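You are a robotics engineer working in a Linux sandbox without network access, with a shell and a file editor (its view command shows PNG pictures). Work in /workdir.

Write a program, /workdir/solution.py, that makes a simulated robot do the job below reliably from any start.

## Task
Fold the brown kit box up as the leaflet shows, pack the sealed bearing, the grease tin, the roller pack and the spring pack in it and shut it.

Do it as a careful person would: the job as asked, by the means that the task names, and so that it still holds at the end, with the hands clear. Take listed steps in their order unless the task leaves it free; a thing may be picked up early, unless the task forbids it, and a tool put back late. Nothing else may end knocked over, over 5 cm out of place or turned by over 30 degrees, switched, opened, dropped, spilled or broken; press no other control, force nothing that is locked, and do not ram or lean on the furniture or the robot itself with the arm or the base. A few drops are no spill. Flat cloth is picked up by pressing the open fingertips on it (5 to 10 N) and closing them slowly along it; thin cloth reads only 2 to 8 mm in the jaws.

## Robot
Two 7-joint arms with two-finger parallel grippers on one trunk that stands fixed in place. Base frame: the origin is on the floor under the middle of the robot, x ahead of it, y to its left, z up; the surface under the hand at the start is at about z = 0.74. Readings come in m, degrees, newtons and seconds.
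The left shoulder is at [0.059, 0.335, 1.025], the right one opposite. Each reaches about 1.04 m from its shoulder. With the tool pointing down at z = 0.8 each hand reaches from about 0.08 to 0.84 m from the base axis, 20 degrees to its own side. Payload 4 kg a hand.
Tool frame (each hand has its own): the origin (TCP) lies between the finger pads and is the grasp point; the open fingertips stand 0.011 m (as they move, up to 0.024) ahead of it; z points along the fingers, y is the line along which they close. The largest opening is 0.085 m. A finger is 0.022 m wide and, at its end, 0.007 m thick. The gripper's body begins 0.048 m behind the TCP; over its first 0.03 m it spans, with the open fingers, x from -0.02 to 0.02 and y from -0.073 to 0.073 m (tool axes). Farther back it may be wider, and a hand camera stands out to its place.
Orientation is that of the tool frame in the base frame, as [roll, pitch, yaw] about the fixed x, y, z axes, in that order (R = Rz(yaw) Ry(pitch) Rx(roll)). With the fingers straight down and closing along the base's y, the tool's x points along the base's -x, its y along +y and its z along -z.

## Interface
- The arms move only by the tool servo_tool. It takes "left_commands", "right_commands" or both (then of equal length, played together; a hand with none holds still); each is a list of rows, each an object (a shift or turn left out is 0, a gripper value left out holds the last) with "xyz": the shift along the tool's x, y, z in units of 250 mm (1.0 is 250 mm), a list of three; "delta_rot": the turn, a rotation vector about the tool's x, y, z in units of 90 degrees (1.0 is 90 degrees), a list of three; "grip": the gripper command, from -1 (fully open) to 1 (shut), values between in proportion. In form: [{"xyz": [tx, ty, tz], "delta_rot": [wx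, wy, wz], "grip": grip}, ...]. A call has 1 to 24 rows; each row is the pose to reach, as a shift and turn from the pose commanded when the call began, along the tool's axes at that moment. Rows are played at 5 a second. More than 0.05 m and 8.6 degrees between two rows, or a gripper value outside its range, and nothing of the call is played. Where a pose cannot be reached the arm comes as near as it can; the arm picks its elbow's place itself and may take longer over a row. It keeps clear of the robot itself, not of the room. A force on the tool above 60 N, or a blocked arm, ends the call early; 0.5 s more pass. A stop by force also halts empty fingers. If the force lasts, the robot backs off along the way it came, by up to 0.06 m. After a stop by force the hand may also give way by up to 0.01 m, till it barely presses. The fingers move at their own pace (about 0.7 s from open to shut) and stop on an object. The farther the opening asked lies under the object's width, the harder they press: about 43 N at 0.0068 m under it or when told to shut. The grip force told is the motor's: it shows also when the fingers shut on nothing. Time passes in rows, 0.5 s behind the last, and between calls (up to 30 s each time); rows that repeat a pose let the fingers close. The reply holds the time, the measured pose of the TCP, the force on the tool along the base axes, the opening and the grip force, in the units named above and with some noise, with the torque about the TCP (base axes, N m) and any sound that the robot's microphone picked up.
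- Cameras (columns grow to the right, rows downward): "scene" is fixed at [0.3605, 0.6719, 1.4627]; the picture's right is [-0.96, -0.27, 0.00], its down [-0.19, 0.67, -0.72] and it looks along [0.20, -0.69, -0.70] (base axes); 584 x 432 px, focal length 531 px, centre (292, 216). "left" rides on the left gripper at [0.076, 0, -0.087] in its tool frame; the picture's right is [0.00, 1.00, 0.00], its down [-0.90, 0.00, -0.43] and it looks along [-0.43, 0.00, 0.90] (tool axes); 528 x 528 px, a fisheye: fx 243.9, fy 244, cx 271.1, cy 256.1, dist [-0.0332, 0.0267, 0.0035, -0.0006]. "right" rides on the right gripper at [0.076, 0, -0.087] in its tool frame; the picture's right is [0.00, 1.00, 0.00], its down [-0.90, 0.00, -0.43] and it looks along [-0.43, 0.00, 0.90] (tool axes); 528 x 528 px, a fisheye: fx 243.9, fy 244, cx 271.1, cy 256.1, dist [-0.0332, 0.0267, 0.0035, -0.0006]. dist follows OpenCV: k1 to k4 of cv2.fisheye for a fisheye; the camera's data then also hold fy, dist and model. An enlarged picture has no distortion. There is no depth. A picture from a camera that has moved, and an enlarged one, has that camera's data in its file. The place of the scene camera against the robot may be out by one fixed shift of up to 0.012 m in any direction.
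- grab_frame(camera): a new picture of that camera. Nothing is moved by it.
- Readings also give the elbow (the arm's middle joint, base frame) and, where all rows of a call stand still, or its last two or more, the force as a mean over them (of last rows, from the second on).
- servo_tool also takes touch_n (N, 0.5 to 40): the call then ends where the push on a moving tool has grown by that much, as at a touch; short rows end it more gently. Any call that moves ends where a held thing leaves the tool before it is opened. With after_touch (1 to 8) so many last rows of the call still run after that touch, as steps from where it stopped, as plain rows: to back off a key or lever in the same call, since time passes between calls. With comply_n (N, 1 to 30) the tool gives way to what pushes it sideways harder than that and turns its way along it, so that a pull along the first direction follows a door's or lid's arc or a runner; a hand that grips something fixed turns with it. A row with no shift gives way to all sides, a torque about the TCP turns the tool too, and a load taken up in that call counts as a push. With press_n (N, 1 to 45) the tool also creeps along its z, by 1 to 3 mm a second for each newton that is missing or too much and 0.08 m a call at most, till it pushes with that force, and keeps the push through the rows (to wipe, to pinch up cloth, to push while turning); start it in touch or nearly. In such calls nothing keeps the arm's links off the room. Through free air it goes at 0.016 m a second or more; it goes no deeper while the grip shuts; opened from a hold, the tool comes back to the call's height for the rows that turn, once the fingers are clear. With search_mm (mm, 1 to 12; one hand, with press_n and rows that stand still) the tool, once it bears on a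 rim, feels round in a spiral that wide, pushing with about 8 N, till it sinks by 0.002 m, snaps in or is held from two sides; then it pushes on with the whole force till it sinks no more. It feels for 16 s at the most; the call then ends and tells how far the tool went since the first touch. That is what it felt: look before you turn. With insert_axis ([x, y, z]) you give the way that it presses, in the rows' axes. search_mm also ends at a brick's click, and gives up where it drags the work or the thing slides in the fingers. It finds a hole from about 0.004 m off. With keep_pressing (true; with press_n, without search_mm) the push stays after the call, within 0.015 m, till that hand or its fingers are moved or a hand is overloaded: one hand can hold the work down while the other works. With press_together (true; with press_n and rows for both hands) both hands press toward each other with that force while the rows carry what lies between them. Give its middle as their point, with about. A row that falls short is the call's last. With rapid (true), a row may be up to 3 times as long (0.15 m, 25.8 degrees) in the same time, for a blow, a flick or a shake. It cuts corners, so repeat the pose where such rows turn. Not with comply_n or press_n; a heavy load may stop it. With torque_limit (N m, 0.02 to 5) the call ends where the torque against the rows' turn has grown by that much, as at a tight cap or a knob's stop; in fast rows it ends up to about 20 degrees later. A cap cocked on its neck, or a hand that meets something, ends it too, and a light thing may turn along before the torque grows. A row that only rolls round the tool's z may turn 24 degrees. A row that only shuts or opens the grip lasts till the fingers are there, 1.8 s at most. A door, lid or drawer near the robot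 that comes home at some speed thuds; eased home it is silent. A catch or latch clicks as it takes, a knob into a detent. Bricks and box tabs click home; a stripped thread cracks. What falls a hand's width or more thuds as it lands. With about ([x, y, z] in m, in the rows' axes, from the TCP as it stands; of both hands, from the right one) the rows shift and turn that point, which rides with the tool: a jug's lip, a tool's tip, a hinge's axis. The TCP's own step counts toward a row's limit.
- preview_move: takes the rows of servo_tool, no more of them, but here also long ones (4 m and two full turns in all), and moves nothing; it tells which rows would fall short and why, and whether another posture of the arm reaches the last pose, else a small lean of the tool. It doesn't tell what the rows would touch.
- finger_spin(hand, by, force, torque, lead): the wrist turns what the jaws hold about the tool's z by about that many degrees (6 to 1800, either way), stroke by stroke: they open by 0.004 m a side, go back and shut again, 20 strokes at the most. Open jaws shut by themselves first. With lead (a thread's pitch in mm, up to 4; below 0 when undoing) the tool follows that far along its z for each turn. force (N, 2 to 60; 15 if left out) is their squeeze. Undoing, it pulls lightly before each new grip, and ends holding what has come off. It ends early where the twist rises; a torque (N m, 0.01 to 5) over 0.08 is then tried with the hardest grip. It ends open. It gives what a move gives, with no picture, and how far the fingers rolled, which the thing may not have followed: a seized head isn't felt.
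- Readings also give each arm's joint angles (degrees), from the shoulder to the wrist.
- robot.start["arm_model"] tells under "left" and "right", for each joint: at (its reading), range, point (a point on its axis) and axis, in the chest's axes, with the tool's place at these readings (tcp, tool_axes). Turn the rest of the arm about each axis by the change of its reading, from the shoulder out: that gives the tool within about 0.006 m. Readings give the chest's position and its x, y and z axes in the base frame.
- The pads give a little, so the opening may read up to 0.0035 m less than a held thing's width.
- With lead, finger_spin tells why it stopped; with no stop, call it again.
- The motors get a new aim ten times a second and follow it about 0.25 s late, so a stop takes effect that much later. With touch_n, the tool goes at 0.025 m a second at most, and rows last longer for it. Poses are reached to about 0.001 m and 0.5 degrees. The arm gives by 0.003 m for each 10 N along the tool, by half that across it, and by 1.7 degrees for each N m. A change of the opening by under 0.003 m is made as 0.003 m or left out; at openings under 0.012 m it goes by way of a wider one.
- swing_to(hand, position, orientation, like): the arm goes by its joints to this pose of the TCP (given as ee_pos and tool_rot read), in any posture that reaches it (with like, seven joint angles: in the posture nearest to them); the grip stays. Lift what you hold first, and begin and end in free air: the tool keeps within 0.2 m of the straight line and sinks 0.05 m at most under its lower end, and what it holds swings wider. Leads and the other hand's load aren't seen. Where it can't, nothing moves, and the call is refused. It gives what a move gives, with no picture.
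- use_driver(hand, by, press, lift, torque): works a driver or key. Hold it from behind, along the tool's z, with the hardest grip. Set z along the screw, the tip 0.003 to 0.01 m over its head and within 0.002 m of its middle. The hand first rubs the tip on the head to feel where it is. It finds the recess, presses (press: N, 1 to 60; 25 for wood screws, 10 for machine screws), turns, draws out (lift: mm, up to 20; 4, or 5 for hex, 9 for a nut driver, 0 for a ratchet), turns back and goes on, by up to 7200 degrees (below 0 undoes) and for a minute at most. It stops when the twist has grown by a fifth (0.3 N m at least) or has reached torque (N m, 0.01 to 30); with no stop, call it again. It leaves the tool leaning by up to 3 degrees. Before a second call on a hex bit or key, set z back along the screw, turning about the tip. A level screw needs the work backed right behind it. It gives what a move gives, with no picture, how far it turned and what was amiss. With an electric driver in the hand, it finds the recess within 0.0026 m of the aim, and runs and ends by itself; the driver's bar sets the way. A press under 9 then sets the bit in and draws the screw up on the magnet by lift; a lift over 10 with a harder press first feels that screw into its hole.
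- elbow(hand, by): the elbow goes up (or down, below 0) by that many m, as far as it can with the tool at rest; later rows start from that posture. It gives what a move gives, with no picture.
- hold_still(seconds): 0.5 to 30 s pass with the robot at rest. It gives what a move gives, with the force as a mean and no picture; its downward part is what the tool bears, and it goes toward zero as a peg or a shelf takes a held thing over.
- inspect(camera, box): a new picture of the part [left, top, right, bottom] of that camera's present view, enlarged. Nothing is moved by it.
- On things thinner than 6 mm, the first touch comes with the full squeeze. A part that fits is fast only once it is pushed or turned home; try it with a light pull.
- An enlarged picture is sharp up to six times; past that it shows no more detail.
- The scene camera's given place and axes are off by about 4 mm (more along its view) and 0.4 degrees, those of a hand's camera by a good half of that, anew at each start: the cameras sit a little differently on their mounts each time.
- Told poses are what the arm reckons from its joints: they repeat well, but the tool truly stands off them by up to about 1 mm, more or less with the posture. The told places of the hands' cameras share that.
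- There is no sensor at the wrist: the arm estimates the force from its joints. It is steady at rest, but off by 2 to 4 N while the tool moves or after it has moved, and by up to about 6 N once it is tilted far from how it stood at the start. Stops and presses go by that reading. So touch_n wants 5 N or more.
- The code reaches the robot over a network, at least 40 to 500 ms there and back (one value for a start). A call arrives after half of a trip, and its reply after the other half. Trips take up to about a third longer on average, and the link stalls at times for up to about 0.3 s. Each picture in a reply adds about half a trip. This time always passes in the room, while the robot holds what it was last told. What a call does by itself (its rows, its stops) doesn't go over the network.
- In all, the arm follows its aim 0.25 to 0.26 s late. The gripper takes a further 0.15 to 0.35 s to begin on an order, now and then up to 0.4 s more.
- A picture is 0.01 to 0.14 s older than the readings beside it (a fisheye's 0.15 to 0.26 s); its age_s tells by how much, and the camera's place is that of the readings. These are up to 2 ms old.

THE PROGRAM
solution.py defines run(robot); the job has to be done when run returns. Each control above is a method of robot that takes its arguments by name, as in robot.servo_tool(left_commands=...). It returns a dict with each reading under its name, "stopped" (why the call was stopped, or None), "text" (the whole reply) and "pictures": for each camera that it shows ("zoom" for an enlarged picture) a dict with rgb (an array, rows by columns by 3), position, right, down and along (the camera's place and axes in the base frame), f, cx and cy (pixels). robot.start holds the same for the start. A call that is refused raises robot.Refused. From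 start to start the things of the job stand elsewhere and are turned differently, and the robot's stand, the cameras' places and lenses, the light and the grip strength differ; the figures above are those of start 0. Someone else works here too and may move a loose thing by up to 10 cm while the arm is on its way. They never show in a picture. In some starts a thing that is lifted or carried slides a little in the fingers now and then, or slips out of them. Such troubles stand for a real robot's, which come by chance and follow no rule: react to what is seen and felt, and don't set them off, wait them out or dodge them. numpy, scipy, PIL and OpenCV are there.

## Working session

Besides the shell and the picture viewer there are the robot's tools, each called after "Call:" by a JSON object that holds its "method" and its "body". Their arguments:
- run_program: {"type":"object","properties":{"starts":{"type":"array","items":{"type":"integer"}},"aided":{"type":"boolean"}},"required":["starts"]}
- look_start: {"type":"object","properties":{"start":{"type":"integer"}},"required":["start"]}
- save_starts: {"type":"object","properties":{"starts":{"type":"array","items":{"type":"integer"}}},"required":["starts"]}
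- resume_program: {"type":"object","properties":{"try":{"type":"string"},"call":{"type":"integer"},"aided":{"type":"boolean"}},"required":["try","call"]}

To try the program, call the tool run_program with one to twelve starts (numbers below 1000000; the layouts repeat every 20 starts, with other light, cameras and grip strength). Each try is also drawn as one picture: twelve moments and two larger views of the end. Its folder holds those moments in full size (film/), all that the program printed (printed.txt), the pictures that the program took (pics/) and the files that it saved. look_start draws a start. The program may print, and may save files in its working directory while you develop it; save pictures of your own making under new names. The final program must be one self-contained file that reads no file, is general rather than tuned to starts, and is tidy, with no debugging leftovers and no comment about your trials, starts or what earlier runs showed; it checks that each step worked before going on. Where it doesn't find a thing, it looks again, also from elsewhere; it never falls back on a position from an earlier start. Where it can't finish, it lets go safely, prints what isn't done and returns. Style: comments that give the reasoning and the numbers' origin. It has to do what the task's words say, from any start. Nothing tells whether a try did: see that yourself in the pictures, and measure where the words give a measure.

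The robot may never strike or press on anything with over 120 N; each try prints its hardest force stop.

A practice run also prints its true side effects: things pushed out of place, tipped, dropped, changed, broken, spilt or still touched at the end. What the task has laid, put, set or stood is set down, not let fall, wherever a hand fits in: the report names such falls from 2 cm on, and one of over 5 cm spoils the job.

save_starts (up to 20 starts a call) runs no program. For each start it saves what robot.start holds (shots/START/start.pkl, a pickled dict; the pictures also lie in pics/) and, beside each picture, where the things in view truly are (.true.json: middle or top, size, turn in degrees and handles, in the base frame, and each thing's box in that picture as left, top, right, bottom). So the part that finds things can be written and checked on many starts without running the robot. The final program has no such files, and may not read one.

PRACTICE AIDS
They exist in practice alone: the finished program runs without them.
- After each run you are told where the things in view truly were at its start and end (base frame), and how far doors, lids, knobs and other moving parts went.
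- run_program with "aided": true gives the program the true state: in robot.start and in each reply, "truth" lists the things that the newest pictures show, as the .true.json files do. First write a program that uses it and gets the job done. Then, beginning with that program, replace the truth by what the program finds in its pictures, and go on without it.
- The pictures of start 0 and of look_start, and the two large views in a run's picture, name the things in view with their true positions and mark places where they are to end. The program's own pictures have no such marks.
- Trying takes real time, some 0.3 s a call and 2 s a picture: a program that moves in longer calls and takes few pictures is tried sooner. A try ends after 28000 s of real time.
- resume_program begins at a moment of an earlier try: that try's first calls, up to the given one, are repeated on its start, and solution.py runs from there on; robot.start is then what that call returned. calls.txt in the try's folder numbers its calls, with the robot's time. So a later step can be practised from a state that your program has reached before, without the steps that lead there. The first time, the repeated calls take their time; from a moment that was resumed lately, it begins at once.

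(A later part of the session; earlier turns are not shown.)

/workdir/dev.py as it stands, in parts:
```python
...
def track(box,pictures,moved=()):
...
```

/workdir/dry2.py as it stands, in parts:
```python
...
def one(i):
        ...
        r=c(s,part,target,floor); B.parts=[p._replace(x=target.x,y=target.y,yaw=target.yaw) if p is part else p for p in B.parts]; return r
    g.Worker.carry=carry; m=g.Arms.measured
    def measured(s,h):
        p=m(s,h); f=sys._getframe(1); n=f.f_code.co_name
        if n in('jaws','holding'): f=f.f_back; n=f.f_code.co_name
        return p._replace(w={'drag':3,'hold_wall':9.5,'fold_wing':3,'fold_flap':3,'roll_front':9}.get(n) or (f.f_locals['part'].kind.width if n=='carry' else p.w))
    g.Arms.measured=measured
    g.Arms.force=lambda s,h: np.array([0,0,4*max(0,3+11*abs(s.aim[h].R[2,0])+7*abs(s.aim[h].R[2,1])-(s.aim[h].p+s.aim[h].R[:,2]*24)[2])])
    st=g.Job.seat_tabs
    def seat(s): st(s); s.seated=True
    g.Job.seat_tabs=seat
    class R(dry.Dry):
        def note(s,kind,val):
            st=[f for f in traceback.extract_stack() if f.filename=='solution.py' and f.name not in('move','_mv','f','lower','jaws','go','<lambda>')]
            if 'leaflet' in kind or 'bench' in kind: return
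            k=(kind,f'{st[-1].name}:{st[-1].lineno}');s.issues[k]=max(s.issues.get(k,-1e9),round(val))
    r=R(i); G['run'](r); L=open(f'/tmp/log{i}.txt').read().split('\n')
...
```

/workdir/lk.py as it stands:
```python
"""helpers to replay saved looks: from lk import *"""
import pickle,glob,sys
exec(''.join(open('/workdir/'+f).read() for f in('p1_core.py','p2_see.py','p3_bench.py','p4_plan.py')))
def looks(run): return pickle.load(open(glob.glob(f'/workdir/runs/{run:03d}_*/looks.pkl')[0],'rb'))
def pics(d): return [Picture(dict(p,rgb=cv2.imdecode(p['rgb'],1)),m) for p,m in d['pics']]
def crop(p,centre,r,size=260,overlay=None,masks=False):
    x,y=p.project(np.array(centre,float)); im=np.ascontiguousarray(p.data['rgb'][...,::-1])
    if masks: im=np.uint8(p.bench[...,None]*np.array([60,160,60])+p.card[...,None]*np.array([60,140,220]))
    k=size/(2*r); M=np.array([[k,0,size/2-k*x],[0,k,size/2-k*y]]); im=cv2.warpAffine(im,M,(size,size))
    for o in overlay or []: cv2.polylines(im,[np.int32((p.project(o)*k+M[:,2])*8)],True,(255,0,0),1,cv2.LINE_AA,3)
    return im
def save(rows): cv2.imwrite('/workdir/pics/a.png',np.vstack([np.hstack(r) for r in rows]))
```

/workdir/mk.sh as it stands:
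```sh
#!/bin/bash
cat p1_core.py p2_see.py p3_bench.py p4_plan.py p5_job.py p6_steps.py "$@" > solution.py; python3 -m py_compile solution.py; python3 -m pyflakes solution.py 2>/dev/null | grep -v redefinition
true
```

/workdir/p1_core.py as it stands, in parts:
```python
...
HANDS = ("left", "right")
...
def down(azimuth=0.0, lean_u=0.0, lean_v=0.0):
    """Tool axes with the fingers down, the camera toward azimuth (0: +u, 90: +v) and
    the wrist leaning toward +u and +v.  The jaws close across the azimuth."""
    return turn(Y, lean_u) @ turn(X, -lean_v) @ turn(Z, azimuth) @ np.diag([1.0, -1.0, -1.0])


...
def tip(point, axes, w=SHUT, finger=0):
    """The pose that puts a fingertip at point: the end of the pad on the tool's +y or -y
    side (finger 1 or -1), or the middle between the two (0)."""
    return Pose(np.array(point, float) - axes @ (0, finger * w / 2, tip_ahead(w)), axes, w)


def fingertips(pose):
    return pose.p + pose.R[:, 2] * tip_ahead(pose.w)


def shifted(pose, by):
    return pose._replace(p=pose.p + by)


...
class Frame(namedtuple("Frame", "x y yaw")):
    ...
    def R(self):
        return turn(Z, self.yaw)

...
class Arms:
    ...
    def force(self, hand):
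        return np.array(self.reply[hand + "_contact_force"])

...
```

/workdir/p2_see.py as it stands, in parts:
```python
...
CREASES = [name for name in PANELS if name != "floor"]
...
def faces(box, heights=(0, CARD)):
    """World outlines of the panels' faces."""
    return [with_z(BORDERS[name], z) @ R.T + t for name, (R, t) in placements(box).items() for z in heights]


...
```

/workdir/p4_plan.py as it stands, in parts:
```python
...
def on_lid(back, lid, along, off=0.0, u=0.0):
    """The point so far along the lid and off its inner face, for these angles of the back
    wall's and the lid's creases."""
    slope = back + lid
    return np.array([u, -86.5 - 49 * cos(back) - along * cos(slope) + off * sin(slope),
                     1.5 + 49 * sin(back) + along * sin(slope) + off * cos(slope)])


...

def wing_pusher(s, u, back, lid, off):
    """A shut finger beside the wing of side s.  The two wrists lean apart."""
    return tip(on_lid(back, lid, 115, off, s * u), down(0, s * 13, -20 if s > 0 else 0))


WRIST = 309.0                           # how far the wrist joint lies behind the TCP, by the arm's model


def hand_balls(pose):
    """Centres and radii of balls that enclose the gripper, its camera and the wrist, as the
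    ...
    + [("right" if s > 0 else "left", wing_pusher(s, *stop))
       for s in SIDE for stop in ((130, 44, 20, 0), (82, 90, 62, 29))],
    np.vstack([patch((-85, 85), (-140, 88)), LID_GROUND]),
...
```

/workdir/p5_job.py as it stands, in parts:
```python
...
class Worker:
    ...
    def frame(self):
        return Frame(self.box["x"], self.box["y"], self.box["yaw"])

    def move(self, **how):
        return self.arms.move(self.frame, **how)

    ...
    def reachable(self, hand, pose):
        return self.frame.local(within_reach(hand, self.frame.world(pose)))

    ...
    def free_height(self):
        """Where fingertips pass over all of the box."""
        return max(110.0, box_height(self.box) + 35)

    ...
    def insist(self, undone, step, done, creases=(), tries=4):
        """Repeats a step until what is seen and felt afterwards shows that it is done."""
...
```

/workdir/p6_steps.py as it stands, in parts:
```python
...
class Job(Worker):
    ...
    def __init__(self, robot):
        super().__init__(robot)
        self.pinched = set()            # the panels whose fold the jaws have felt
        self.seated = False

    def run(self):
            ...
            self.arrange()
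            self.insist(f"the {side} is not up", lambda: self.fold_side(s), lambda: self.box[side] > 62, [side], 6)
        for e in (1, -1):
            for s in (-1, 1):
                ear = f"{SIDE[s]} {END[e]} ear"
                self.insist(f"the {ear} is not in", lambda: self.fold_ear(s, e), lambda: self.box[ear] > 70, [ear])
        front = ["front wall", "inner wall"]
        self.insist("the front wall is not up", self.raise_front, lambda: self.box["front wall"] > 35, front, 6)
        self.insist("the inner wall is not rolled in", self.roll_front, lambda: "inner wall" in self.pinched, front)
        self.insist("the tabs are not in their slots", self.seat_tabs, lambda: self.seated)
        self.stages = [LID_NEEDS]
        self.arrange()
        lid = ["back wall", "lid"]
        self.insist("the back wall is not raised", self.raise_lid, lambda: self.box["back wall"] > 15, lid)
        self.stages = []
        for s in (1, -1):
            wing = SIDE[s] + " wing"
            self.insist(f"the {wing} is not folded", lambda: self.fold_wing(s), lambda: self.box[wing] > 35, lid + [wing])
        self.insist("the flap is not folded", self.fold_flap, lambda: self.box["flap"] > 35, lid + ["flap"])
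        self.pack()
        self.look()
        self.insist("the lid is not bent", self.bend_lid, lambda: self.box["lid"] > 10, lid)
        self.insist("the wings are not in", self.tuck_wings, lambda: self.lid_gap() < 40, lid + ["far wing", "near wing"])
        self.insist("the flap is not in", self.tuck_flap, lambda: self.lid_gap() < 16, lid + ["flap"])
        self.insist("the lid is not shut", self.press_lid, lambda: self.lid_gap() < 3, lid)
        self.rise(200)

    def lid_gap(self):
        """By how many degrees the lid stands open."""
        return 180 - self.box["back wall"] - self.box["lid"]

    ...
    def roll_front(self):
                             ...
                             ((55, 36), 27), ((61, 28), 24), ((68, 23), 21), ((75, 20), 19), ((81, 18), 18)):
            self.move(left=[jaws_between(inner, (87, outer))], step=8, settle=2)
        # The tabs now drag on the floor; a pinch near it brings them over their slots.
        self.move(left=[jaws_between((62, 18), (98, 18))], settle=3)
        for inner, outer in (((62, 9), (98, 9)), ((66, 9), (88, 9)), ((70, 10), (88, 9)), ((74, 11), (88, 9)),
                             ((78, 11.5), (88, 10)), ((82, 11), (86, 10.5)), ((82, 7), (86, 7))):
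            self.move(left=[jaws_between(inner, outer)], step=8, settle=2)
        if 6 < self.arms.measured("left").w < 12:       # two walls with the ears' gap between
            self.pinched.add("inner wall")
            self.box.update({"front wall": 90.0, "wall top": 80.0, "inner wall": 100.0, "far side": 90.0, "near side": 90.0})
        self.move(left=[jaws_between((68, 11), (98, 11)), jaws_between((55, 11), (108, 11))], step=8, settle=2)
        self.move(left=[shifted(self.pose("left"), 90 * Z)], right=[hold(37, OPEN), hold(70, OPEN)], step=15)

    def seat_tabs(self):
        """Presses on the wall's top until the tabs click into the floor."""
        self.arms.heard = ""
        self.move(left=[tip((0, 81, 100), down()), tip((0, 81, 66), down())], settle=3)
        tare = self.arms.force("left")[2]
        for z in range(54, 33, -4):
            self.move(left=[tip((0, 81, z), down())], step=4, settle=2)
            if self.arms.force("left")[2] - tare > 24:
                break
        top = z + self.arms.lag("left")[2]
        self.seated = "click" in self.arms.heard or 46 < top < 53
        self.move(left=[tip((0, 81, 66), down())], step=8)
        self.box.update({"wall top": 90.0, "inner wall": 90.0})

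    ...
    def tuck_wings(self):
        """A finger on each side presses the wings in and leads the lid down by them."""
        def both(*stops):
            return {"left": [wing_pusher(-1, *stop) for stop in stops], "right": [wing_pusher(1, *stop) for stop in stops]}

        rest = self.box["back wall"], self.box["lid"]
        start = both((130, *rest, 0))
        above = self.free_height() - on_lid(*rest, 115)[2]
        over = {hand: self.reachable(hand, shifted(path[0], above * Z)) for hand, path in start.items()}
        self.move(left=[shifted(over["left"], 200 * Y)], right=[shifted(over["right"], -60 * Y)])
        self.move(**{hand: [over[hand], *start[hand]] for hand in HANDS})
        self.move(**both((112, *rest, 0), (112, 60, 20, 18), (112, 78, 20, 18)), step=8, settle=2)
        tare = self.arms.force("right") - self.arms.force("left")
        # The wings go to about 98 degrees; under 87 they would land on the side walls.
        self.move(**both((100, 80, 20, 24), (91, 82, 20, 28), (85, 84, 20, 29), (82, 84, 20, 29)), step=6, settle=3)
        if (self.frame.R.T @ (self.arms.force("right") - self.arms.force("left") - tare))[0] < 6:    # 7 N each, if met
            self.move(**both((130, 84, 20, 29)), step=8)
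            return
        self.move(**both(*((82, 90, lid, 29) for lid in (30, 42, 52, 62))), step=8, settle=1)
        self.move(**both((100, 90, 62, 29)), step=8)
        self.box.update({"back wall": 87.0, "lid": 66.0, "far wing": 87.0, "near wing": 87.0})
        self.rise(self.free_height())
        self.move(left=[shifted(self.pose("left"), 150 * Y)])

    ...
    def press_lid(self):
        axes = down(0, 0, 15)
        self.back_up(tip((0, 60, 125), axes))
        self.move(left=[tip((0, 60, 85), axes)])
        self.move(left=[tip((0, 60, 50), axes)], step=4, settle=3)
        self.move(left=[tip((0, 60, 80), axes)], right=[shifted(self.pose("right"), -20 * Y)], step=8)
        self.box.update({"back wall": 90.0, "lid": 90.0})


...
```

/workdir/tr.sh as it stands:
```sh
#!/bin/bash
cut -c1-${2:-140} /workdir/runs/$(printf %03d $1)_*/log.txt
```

Call:
{"method": "resume_program", "body": {"try": "055_start8", "call": 476, "aided": true}}

```text
start 8: the program ran to its end; ended at 1126 s after 94 calls; force stops 0; side effects: none; picture: runs/059_start8/film.png
truly, at the start (base frame, m): brown kit box middle [0.586, 0.17, 0.741], turned 168.0 degrees; sealed bearing middle [0.491, 0.392, 0.749], turned 53.0 degrees; brown kit box inside top [0.586, 0.168, 0.743], turned 168.0 degrees; grease tin middle [0.763, 0.349, 0.75], turned 43.0 degrees; roller pack middle [0.446, -0.204, 0.751], turned -106.0 degrees; spring pack middle [0.774, -0.242, 0.751], turned -151.0 degrees; brown kit box right front ear middle [0.507, 0.302, 0.741], turned to -0.0 degrees (shut 90.0, open 0.0); brown kit box inner wall middle [0.622, 0.333, 0.741], turned to 0.0 degrees (shut 90.0, open 0.0); brown kit box wall top middle [0.616, 0.306, 0.741],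 turned to -0.0 degrees (shut 90.0, open 0.0); brown kit box lid flap middle [0.519, -0.142, 0.741], turned to 0.0 degrees (shut 90.0, open 0.0); brown kit box front wall middle [0.61, 0.278, 0.741], turned to -0.0 degrees (shut 90.0, open 0.0); brown kit box lid middle [0.54, -0.043, 0.741], turned to 0.0 degrees (shut 90.0, open 0.0); brown kit box right side middle [0.483, 0.192, 0.741], turned to 0.0 degrees (shut 90.0, open 0.0); brown kit box left lid wing middle [0.633, -0.066, 0.741], turned to 0.0 degrees (shut 90.0, open 0.0); brown kit box right lid wing middle [0.446, -0.025, 0.741], turned to 0.0 degrees (shut 90.0, open 0.0); yellow plug middle [0.469, -0.352, 0.747], turned -90.0 degrees
truly, at the end (base frame, m): brown kit box middle [0.534, 0.139, 0.741], turned 166.0 degrees; sealed bearing middle [0.507, 0.169, 0.752], turned 38.0 degrees; brown kit box inside top [0.534, 0.137, 0.743], turned 166.0 degrees; grease tin middle [0.57, 0.155, 0.753], turned 29.0 degrees; roller pack middle [0.494, 0.109, 0.754], turned 167.0 degrees; spring pack middle [0.558, 0.094, 0.754], turned 167.0 degrees; brown kit box lid flap middle [0.488, -0.051, 0.935], turned to 52.0 degrees (shut 90.0, open 0.0); brown kit box right lid wing middle [0.411, 0.011, 0.855], turned to 46.5 degrees (shut 90.0, open 0.0); brown kit box lid middle [0.496, -0.02, 0.845], turned to 18.4 degrees (shut 90.0, open 0.0); brown kit box wall top middle [0.554, 0.22, 0.791], turned to 85.3 degrees (shut 90.0, open 0.0); brown kit box left lid wing middle [0.586, -0.031, 0.855], turned to 47.2 degrees (shut 90.0, open 0.0); brown kit box front wall middle [0.555, 0.223, 0.766], turned to 89.4 degrees (shut 90.0, open 0.0); brown kit box inner wall middle [0.553, 0.216, 0.767], turned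 to 93.9 degrees (shut 90.0, open 0.0); brown kit box right back ear middle [0.462, 0.073, 0.766], turned to 95.0 degrees (shut 90.0, open 0.0); brown kit box right side middle [0.455, 0.158, 0.766], turned to 88.9 degrees (shut 90.0, open 0.0); brown kit box back wall middle [0.51, 0.037, 0.758], turned to 42.1 degrees (shut 90.0, open 0.0)
truly, parts that move: brown kit box right front ear turns from 90 (shut) to 0 (open) degrees: -0 at the start, -0 to -0 on the way, -0 at the end; brown kit box inner wall turns from 90 (shut) to 0 (open) degrees: 0 at the start, 0 to 93.9 on the way, 93.9 at the end; brown kit box wall top turns from 90 (shut) to 0 (open) degrees: -0 at the start, -0 to 85.3 on the way, 85.3 at the end; brown kit box lid flap turns from 90 (shut) to 0 (open) degrees: 0 at the start, 0 to 52.1 on the way, 52 at the end; brown kit box front wall turns from 90 (shut) to 0 (open) degrees: -0 at the start, -0 to 89.4 on the way, 89.4 at the end; brown kit box lid turns from 90 (shut) to 0 (open) degrees: 0 at the start, 0 to 34.4 on the way, 18.4 at the end; brown kit box right side turns from 90 (shut) to 0 (open) degrees: 0 at the start, 0 to 88.9 on the way, 88.9 at the end; brown kit box left lid wing turns from 90 (shut) to 0 (open) degrees: 0 at the start, 0 to 47.5 on the way, 47.2 at the end
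The box is folded, packed and shut.
```

```bash
cd /workdir; ./tr.sh 59 | grep -v "^#"
```

```text
  T start (0.5,-1.3,-0.0)  l[ 0  2 -1] r[ 2 -1  0]
  T 0,0 up (0.5,-1.3,-0.1) B=74 L=26 Fw=48 Nw=47 l[ 2 -1  0] r[ 2  0 -1]
  T in (-3.5,-3.3,-2.2) B=87 L=34 Fw=47 Nw=47 l[ 1  0 -1] r[ 3  0 -1]
  T 4,0 up (-2.8,-1.8,0.0) B=74 L=25 Fw=47 Nw=50 l[ 2  0 -1] r[ 0  1 -1]
  T in (2.2,-5.8,2.7) B=88 L=32 Fw=47 Nw=47 l[-1 -1  0] r[1 2 0]
  T -4,0 up (4.0,-1.8,-0.3) B=75 L=25 Fw=47 Nw=47 l[ 1 -1 -1] r[1 0 0]
  T in (4.0,-1.8,-0.3) B=87 L=32 Fw=47 Nw=47 l[0 2 0] r[ 2 -1  1]
  T 0,6 up (0.4,-8.2,-0.3) B=76 L=26 Fw=47 Nw=47 l[ 3 -1 -3] r[ 3  1 -1]
  T in (0.4,-8.2,-0.3) B=88 L=33 Fw=47 Nw=47 l[ 1  0 -1] r[ 1 -1 -1]
  T 0,-6 up (1.2,4.9,0.1) B=71 L=26 Fw=47 Nw=47 l[ 2  0 -2] r[1 0 0]
  T in (0.2,4.9,-0.2) B=86 L=33 Fw=47 Nw=47 l[1 0 0] r[ 1  1 -1]
  T 3,6 up (-2.2,-7.3,0.2) B=75 L=27 Fw=47 Nw=47 l[ 2 -2 -1] r[ 1 -1 -2]
  T in (-2.2,-8.3,0.2) B=89 L=33 Fw=47 Nw=47 l[ 1  0 -1] r[0 1 0]
  T -3,6 up (4.2,-6.9,-0.2) B=77 L=26 Fw=47 Nw=46 l[ 2  0 -2] r[0 1 0]
  T in (3.2,-6.9,-0.2) B=88 L=32 Fw=47 Nw=46 l[ 2 -1 -1] r[2 1 0]
```

```bash
cd /workdir; python3 - <<'E'
s=open('p4_plan.py').read()
a=s.index('def wing_pusher'); b=s.index('WRIST =')
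s=s[:a]+'''def wing_pusher(s, u, back, lid, off):
    """A shut finger beside the wing of side s.  It has to cross the wing's edge, nearly upright:
    pushing on the slanting face would only wedge the lid forward.  So the wrists lean forward
    while the lid lies back, and lean apart only as they come close."""
    lean_u, lean_v = np.interp(u, (84, 100), (13, 4)), np.interp(back + lid, (70, 110), (0, -20))
    return tip(on_lid(back, lid, 105, off, s * u), down(0, s * lean_u, lean_v + 20 * (s < 0)))


'''+s[b:]
open('p4_plan.py','w').write(s)
E
python3 mkres.py 55 33 'T=["back wall","lid","far wing","near wing"]
def both(*stops): return {"left": [wing_pusher(-1, *stop) for stop in stops], "right": [wing_pusher(1, *stop) for stop in stops]}
def show(t): _TRACE[:]=T; _show(t); _TRACE[:]=[]
for du,dv in ((0,0),(4,0),(0,7),(0,-7),(-3,6)):
    self.box["x"]+=du; self.box["y"]+=dv
    rest = self.box["back wall"], self.box["lid"]
    start = both((130, *rest, 17))
    above = self.free_height() - on_lid(*rest, 105)[2]
    over = {hand: self.reachable(hand, shifted(path[0], above * Z)) for hand, path in start.items()}
    self.move(left=[shifted(over["left"], 200 * Y)], right=[shifted(over["right"], -60 * Y)])
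    self.move(**{hand: [over[hand], *start[hand]] for hand in HANDS})
    self.move(**both((116, *rest, 17), (100, *rest, 21)), step=6, settle=2); show(f"{du},{dv} 100")
    self.move(**both((92, *rest, 25), (86, *rest, 28), (82, *rest, 29)), step=6, settle=2); show("82")
    self.move(**both((82, 62, 22, 29), (82, 84, 24, 29)), step=8, settle=2); show("up")
    self.move(**both((82, 62, 22, 29), (82, *rest, 29), (100, *rest, 21), (130, *rest, 17)), step=12)
    self.rise(self.free_height()); self.move(left=[shifted(self.pose("left"), 150 * Y)]); self.look(*lid)'
```

```text
resume at call 476
```

Call:
{"method": "resume_program", "body": {"try": "055_start8", "call": 476, "aided": true}}

```text
start 8: the program ran to its end; ended at 1063 s after 74 calls; force stops 0; side effects: none; picture: runs/060_start8/film.png
truly, at the start (base frame, m): brown kit box middle [0.586, 0.17, 0.741], turned 168.0 degrees; sealed bearing middle [0.491, 0.392, 0.749], turned 53.0 degrees; brown kit box inside top [0.586, 0.168, 0.743], turned 168.0 degrees; grease tin middle [0.763, 0.349, 0.75], turned 43.0 degrees; roller pack middle [0.446, -0.204, 0.751], turned -106.0 degrees; spring pack middle [0.774, -0.242, 0.751], turned -151.0 degrees; brown kit box right front ear middle [0.507, 0.302, 0.741], turned to -0.0 degrees (shut 90.0, open 0.0); brown kit box inner wall middle [0.622, 0.333, 0.741], turned to 0.0 degrees (shut 90.0, open 0.0); brown kit box wall top middle [0.616, 0.306, 0.741], turned to -0.0 degrees (shut 90.0, open 0.0); brown kit box lid flap middle [0.519, -0.142, 0.741], turned to 0.0 degrees (shut 90.0, open 0.0); brown kit box front wall middle [0.61, 0.278, 0.741], turned to -0.0 degrees (shut 90.0, open 0.0); brown kit box lid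 middle [0.54, -0.043, 0.741], turned to 0.0 degrees (shut 90.0, open 0.0); brown kit box right side middle [0.483, 0.192, 0.741], turned to 0.0 degrees (shut 90.0, open 0.0); brown kit box left lid wing middle [0.633, -0.066, 0.741], turned to 0.0 degrees (shut 90.0, open 0.0); brown kit box right lid wing middle [0.446, -0.025, 0.741], turned to 0.0 degrees (shut 90.0, open 0.0); yellow plug middle [0.469, -0.352, 0.747], turned -90.0 degrees
truly, at the end (base frame, m): brown kit box middle [0.529, 0.142, 0.741], turned 164.0 degrees; sealed bearing middle [0.504, 0.174, 0.752], turned 35.0 degrees; brown kit box inside top [0.529, 0.14, 0.743], turned 164.0 degrees; grease tin middle [0.567, 0.156, 0.753], turned 26.0 degrees; roller pack middle [0.488, 0.115, 0.754], turned 164.0 degrees; spring pack middle [0.552, 0.096, 0.754], turned 164.0 degrees; brown kit box right lid wing middle [0.396, -0.009, 0.835], turned to 60.5 degrees (shut 90.0, open 0.0); brown kit box lid flap middle [0.461, -0.097, 0.895], turned to 52.0 degrees (shut 90.0, open 0.0); brown kit box lid middle [0.477, -0.041, 0.82], turned to 12.3 degrees (shut 90.0, open 0.0); brown kit box wall top middle [0.552, 0.222, 0.791], turned to 85.3 degrees (shut 90.0, open 0.0); brown kit box front wall middle [0.553, 0.225, 0.766], turned to 89.4 degrees (shut 90.0, open 0.0); brown kit box inner wall middle [0.551, 0.219, 0.767], turned to 93.8 degrees (shut 90.0, open 0.0); brown kit box right back ear middle [0.455, 0.079, 0.766], turned to 95.0 degrees (shut 90.0, open 0.0); brown kit box left lid wing middle [0.563, -0.056, 0.835], turned to 59.9 degrees (shut 90.0, open 0.0); brown kit box right side middle [0.45, 0.164, 0.766], turned to 88.9 degrees (shut 90.0, open 0.0); brown kit box back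 wall middle [0.5, 0.038, 0.754], turned to 29.7 degrees (shut 90.0, open 0.0)
truly, parts that move: brown kit box right front ear turns from 90 (shut) to 0 (open) degrees: -0 at the start, -0 to -0 on the way, -0 at the end; brown kit box inner wall turns from 90 (shut) to 0 (open) degrees: 0 at the start, 0 to 93.8 on the way, 93.8 at the end; brown kit box wall top turns from 90 (shut) to 0 (open) degrees: -0 at the start, -0 to 85.3 on the way, 85.3 at the end; brown kit box lid flap turns from 90 (shut) to 0 (open) degrees: 0 at the start, 0 to 52.1 on the way, 52 at the end; brown kit box front wall turns from 90 (shut) to 0 (open) degrees: -0 at the start, -0 to 89.4 on the way, 89.4 at the end; brown kit box lid turns from 90 (shut) to 0 (open) degrees: 0 at the start, 0 to 36.7 on the way, 12.3 at the end; brown kit box right side turns from 90 (shut) to 0 (open) degrees: 0 at the start, 0 to 88.9 on the way, 88.9 at the end; brown kit box left lid wing turns from 90 (shut) to 0 (open) degrees: 0 at the start, 0 to 103.1 on the way, 59.9 at the end
The box is folded, packed and shut.
```

```bash
cd /workdir; ./tr.sh 60 | grep -v "^#"
```

```text
  T start (0.5,-1.3,-0.0)  l[ 0  2 -1] r[ 2 -1  0]
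  T 0,0 100 (0.5,-1.3,-0.1) B=39 L=18 Fw=74 Nw=71 l[-2  1  0] r[ 3  1 -1]
  T 82 (0.5,-2.3,-0.4) B=44 L=16 Fw=98 Nw=98 l[-4  0  0] r[ 5 -1  0]
  T up (-0.5,-2.3,-0.4) B=82 L=25 Fw=100 Nw=99 l[-2 -2 -1] r[ 5  0 -1]
  T 4,0 100 (-2.6,-1.6,0.1) B=38 L=16 Fw=69 Nw=75 l[-2 -1  0] r[0 1 0]
  T 82 (-2.6,-1.6,0.1) B=42 L=14 Fw=98 Nw=102 l[-4  0  0] r[ 6  0 -1]
  T up (-2.6,-1.6,0.4) B=83 L=25 Fw=98 Nw=104 l[-2 -1 -1] r[ 5 -1  0]
  T 0,7 100 (0.5,-8.9,-0.1) B=35 L=16 Fw=76 Nw=69 l[-1  0 -2] r[ 3 -1  1]
  T 82 (-0.5,-8.9,-0.9) B=41 L=12 Fw=99 Nw=101 l[-3  3 -3] r[ 6 -1  1]
  T up (-0.5,-5.9,-0.9) B=84 L=23 Fw=102 Nw=99 l[-1 -2 -1] r[ 4 -1 -2]
  T 0,-7 100 (1.3,6.5,0.0) B=31 L=15 Fw=72 Nw=71 l[-1 -2 -1] r[ 2  0 -2]
  T 82 (0.3,5.5,-0.3) B=35 L=12 Fw=95 Nw=102 l[-6  1 -2] r[7 0 1]
  T up (0.3,5.5,-0.3) B=75 L=37 Fw=98 Nw=103 l[-3 -1  0] r[ 6 -1  0]
  T -3,6 100 (2.5,-7.5,-0.6) B=31 L=14 Fw=77 Nw=67 l[-1  2 -1] r[3 1 0]
  T 82 (1.5,-8.5,-1.7) B=36 L=12 Fw=98 Nw=102 l[-3  0 -1] r[6 0 0]
  T up (0.5,-7.5,-1.7) B=86 L=23 Fw=103 Nw=97 l[-2 -2 -1] r[ 4  0 -2]
```

```bash
cd /workdir; python3 - <<'E'
s=open('p6_steps.py').read()
old=s[s.index("        start = both((130, *rest, 0))"):s.index("        self.move(**both((100, 90, 62, 29)), step=8)")]
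new='''        start = both((130, *rest, 17))
        above = self.free_height() - on_lid(*rest, 105)[2]
        over = {hand: self.reachable(hand, shifted(path[0], above * Z)) for hand, path in start.items()}
        self.move(left=[shifted(over["left"], 200 * Y)], right=[shifted(over["right"], -60 * Y)])
        self.move(**{hand: [over[hand], *start[hand]] for hand in HANDS}, settle=2)
        tare = self.arms.force("right") - self.arms.force("left")
        # The wings go to about 100 degrees; under 87 they would land on the side walls.
        self.move(**both(*((u, *rest, off) for u, off in ((116, 17), (100, 21), (92, 25), (86, 28), (82, 29)))),
                  step=6, settle=3)
        if (self.frame.R.T @ (self.arms.force("right") - self.arms.force("left") - tare))[0] < 4:    # 5 N each, if met
            self.move(**start, step=8)
            return
        self.move(**both(*((82, *stop, 29) for stop in ((62, 22), (84, 24), (90, 32), (90, 42), (90, 52), (90, 62)))),
                  step=8, settle=1)
'''
s=s.replace(old,new)
open('p6_steps.py','w').write(s)
E
sed -i 's/((130, 44, 20, 0), (82, 90, 62, 29))/((130, 40, 18, 17), (82, 40, 18, 29), (82, 90, 62, 29))/' p4_plan.py
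python3 - <<'E'
from lk import *
D=looks(58); rows=[]
for k in (3,4):
    d=D[k]; P=pics(d); b=track(d['box'],P,d['moved']); c=(b['x'],b['y'],40)
    print({n:round(b[n]) for n in CREASES})
    rows.append([crop(p,c,130,400,overlay=o) for p in P for o in (None,faces(b,(3,)))][:4])
save(rows)
E
```

```text
{'front wall': 88, 'wall top': 90, 'inner wall': 90, 'back wall': 92, 'lid': 78, 'flap': 78, 'far side': 90, 'far wing': 89, 'far front ear': 92, 'far back ear': 90, 'near side': 90, 'near wing': 84, 'near front ear': 107, 'near back ear': 90}
{'front wall': 88, 'wall top': 90, 'inner wall': 90, 'back wall': 90, 'lid': 86, 'flap': 74, 'far side': 90, 'far wing': 89, 'far front ear': 92, 'far back ear': 90, 'near side': 90, 'near wing': 84, 'near front ear': 107, 'near back ear': 90}
```

View /workdir/pics/a.png

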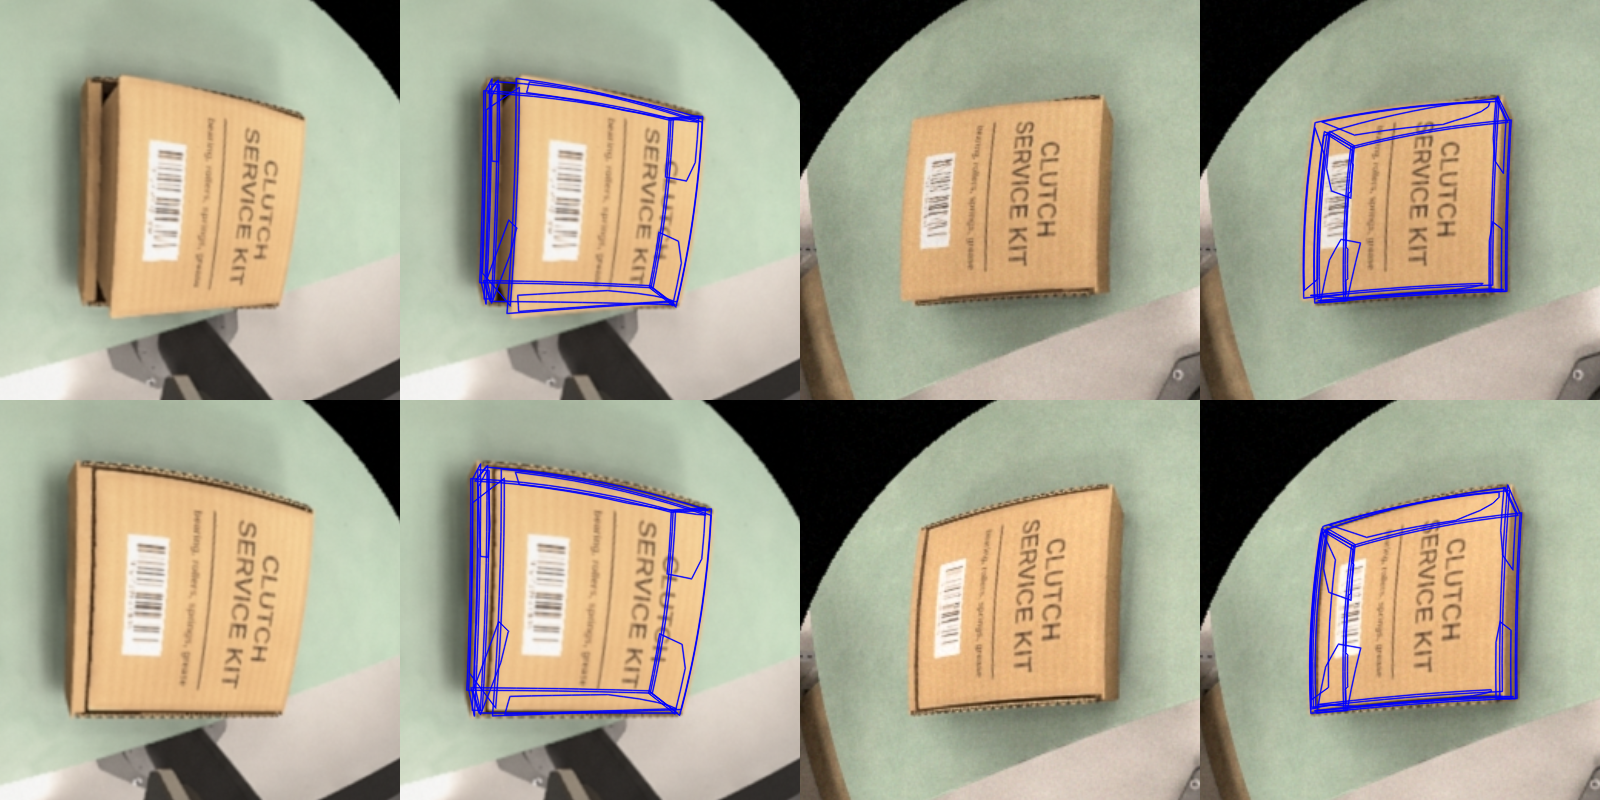

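```bash
cd /workdir; python3 - <<'E'
s=open('p6_steps.py').read()
s=s.replace('''        self.insist("the flap is not in", self.tuck_flap, lambda: self.lid_gap() < 16, lid + ["flap"])
        self.insist("the lid is not shut", self.press_lid, lambda: self.lid_gap() < 3, lid)
''','''        self.insist("the flap is not in", self.tuck_flap, lambda: self.lid_gap() < 16 and self.box["flap"] > 60, lid + ["flap"])
        # The walls hide the last 4 degrees of the lid from the cameras; those are felt.
        self.insist("the lid is not shut", self.press_lid, lambda: "lid" in self.felt and self.lid_gap() < 6, lid)
''')
s=s.replace('''        self.pinched = set()            # the panels whose fold the jaws have felt
        self.seated = False
''','''        self.felt = set()               # what the fingers have found to be in place
''')
s=s.replace('lambda: "inner wall" in self.pinched','lambda: "inner wall" in self.felt').replace('lambda: self.seated','lambda: "tabs" in self.felt')
s=s.replace('self.pinched.add("inner wall")','self.felt.add("inner wall")')
s=s.replace('''        self.seated = "click" in self.arms.heard or 46 < top < 53
''','''        if "click" in self.arms.heard or 46 < top < 53:
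            self.felt.add("tabs")
''')
s=s.replace('''        self.move(left=[tip((0, 60, 50), axes)], step=4, settle=3)
''','''        self.move(left=[tip((0, 60, 50), axes)], step=4, settle=3)
        if fingertips(self.arms.measured("left"))[2] < 55:  # shut, it lies 52 mm high, and the finger leans
            self.felt.add("lid")
''')
open('p6_steps.py','w').write(s)
E
sed -i 's/def seat(s): st(s); s.seated=True/def seat(s): st(s); s.felt.add("tabs")/' dry2.py
sed -i 's/    st=g.Job.seat_tabs/    f0=g.Arms.force; g.Arms.force=lambda s,h: np.array([9.*(h=="right")*(abs(g._J[0].frame.local(g.fingertips(s.aim[h]))[0])<90),0,0]) if sys._getframe(1).f_code.co_name=="tuck_wings" else f0(s,h)\n    st=g.Job.seat_tabs/' dry2.py
./mk.sh dev.py; python3 dry2.py 17 7 9 2 | grep -v "^The box" | cut -c1-400
```

```text
17 t754 calls 387 GAP 0 fold_side:1183 GAP 1 fold_side:1184 GAP 7 fold_side:1193
7 t773 calls 397 GAP 0 fold_side:1183 GAP 1 fold_side:1184 GAP 7 fold_side:1193
9 t776 calls 397 r limit j4@fold_wing:1345=4; r limit j4@fold_wing:1346=3; r jump@hold_wall:1311=26GAP 0 fold_side:1183 GAP 1 fold_side:1184 GAP 7 fold_side:1193
2 t730 calls 378 GAP 0 fold_side:1183 GAP 1 fold_side:1184 GAP 7 fold_side:1193
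```

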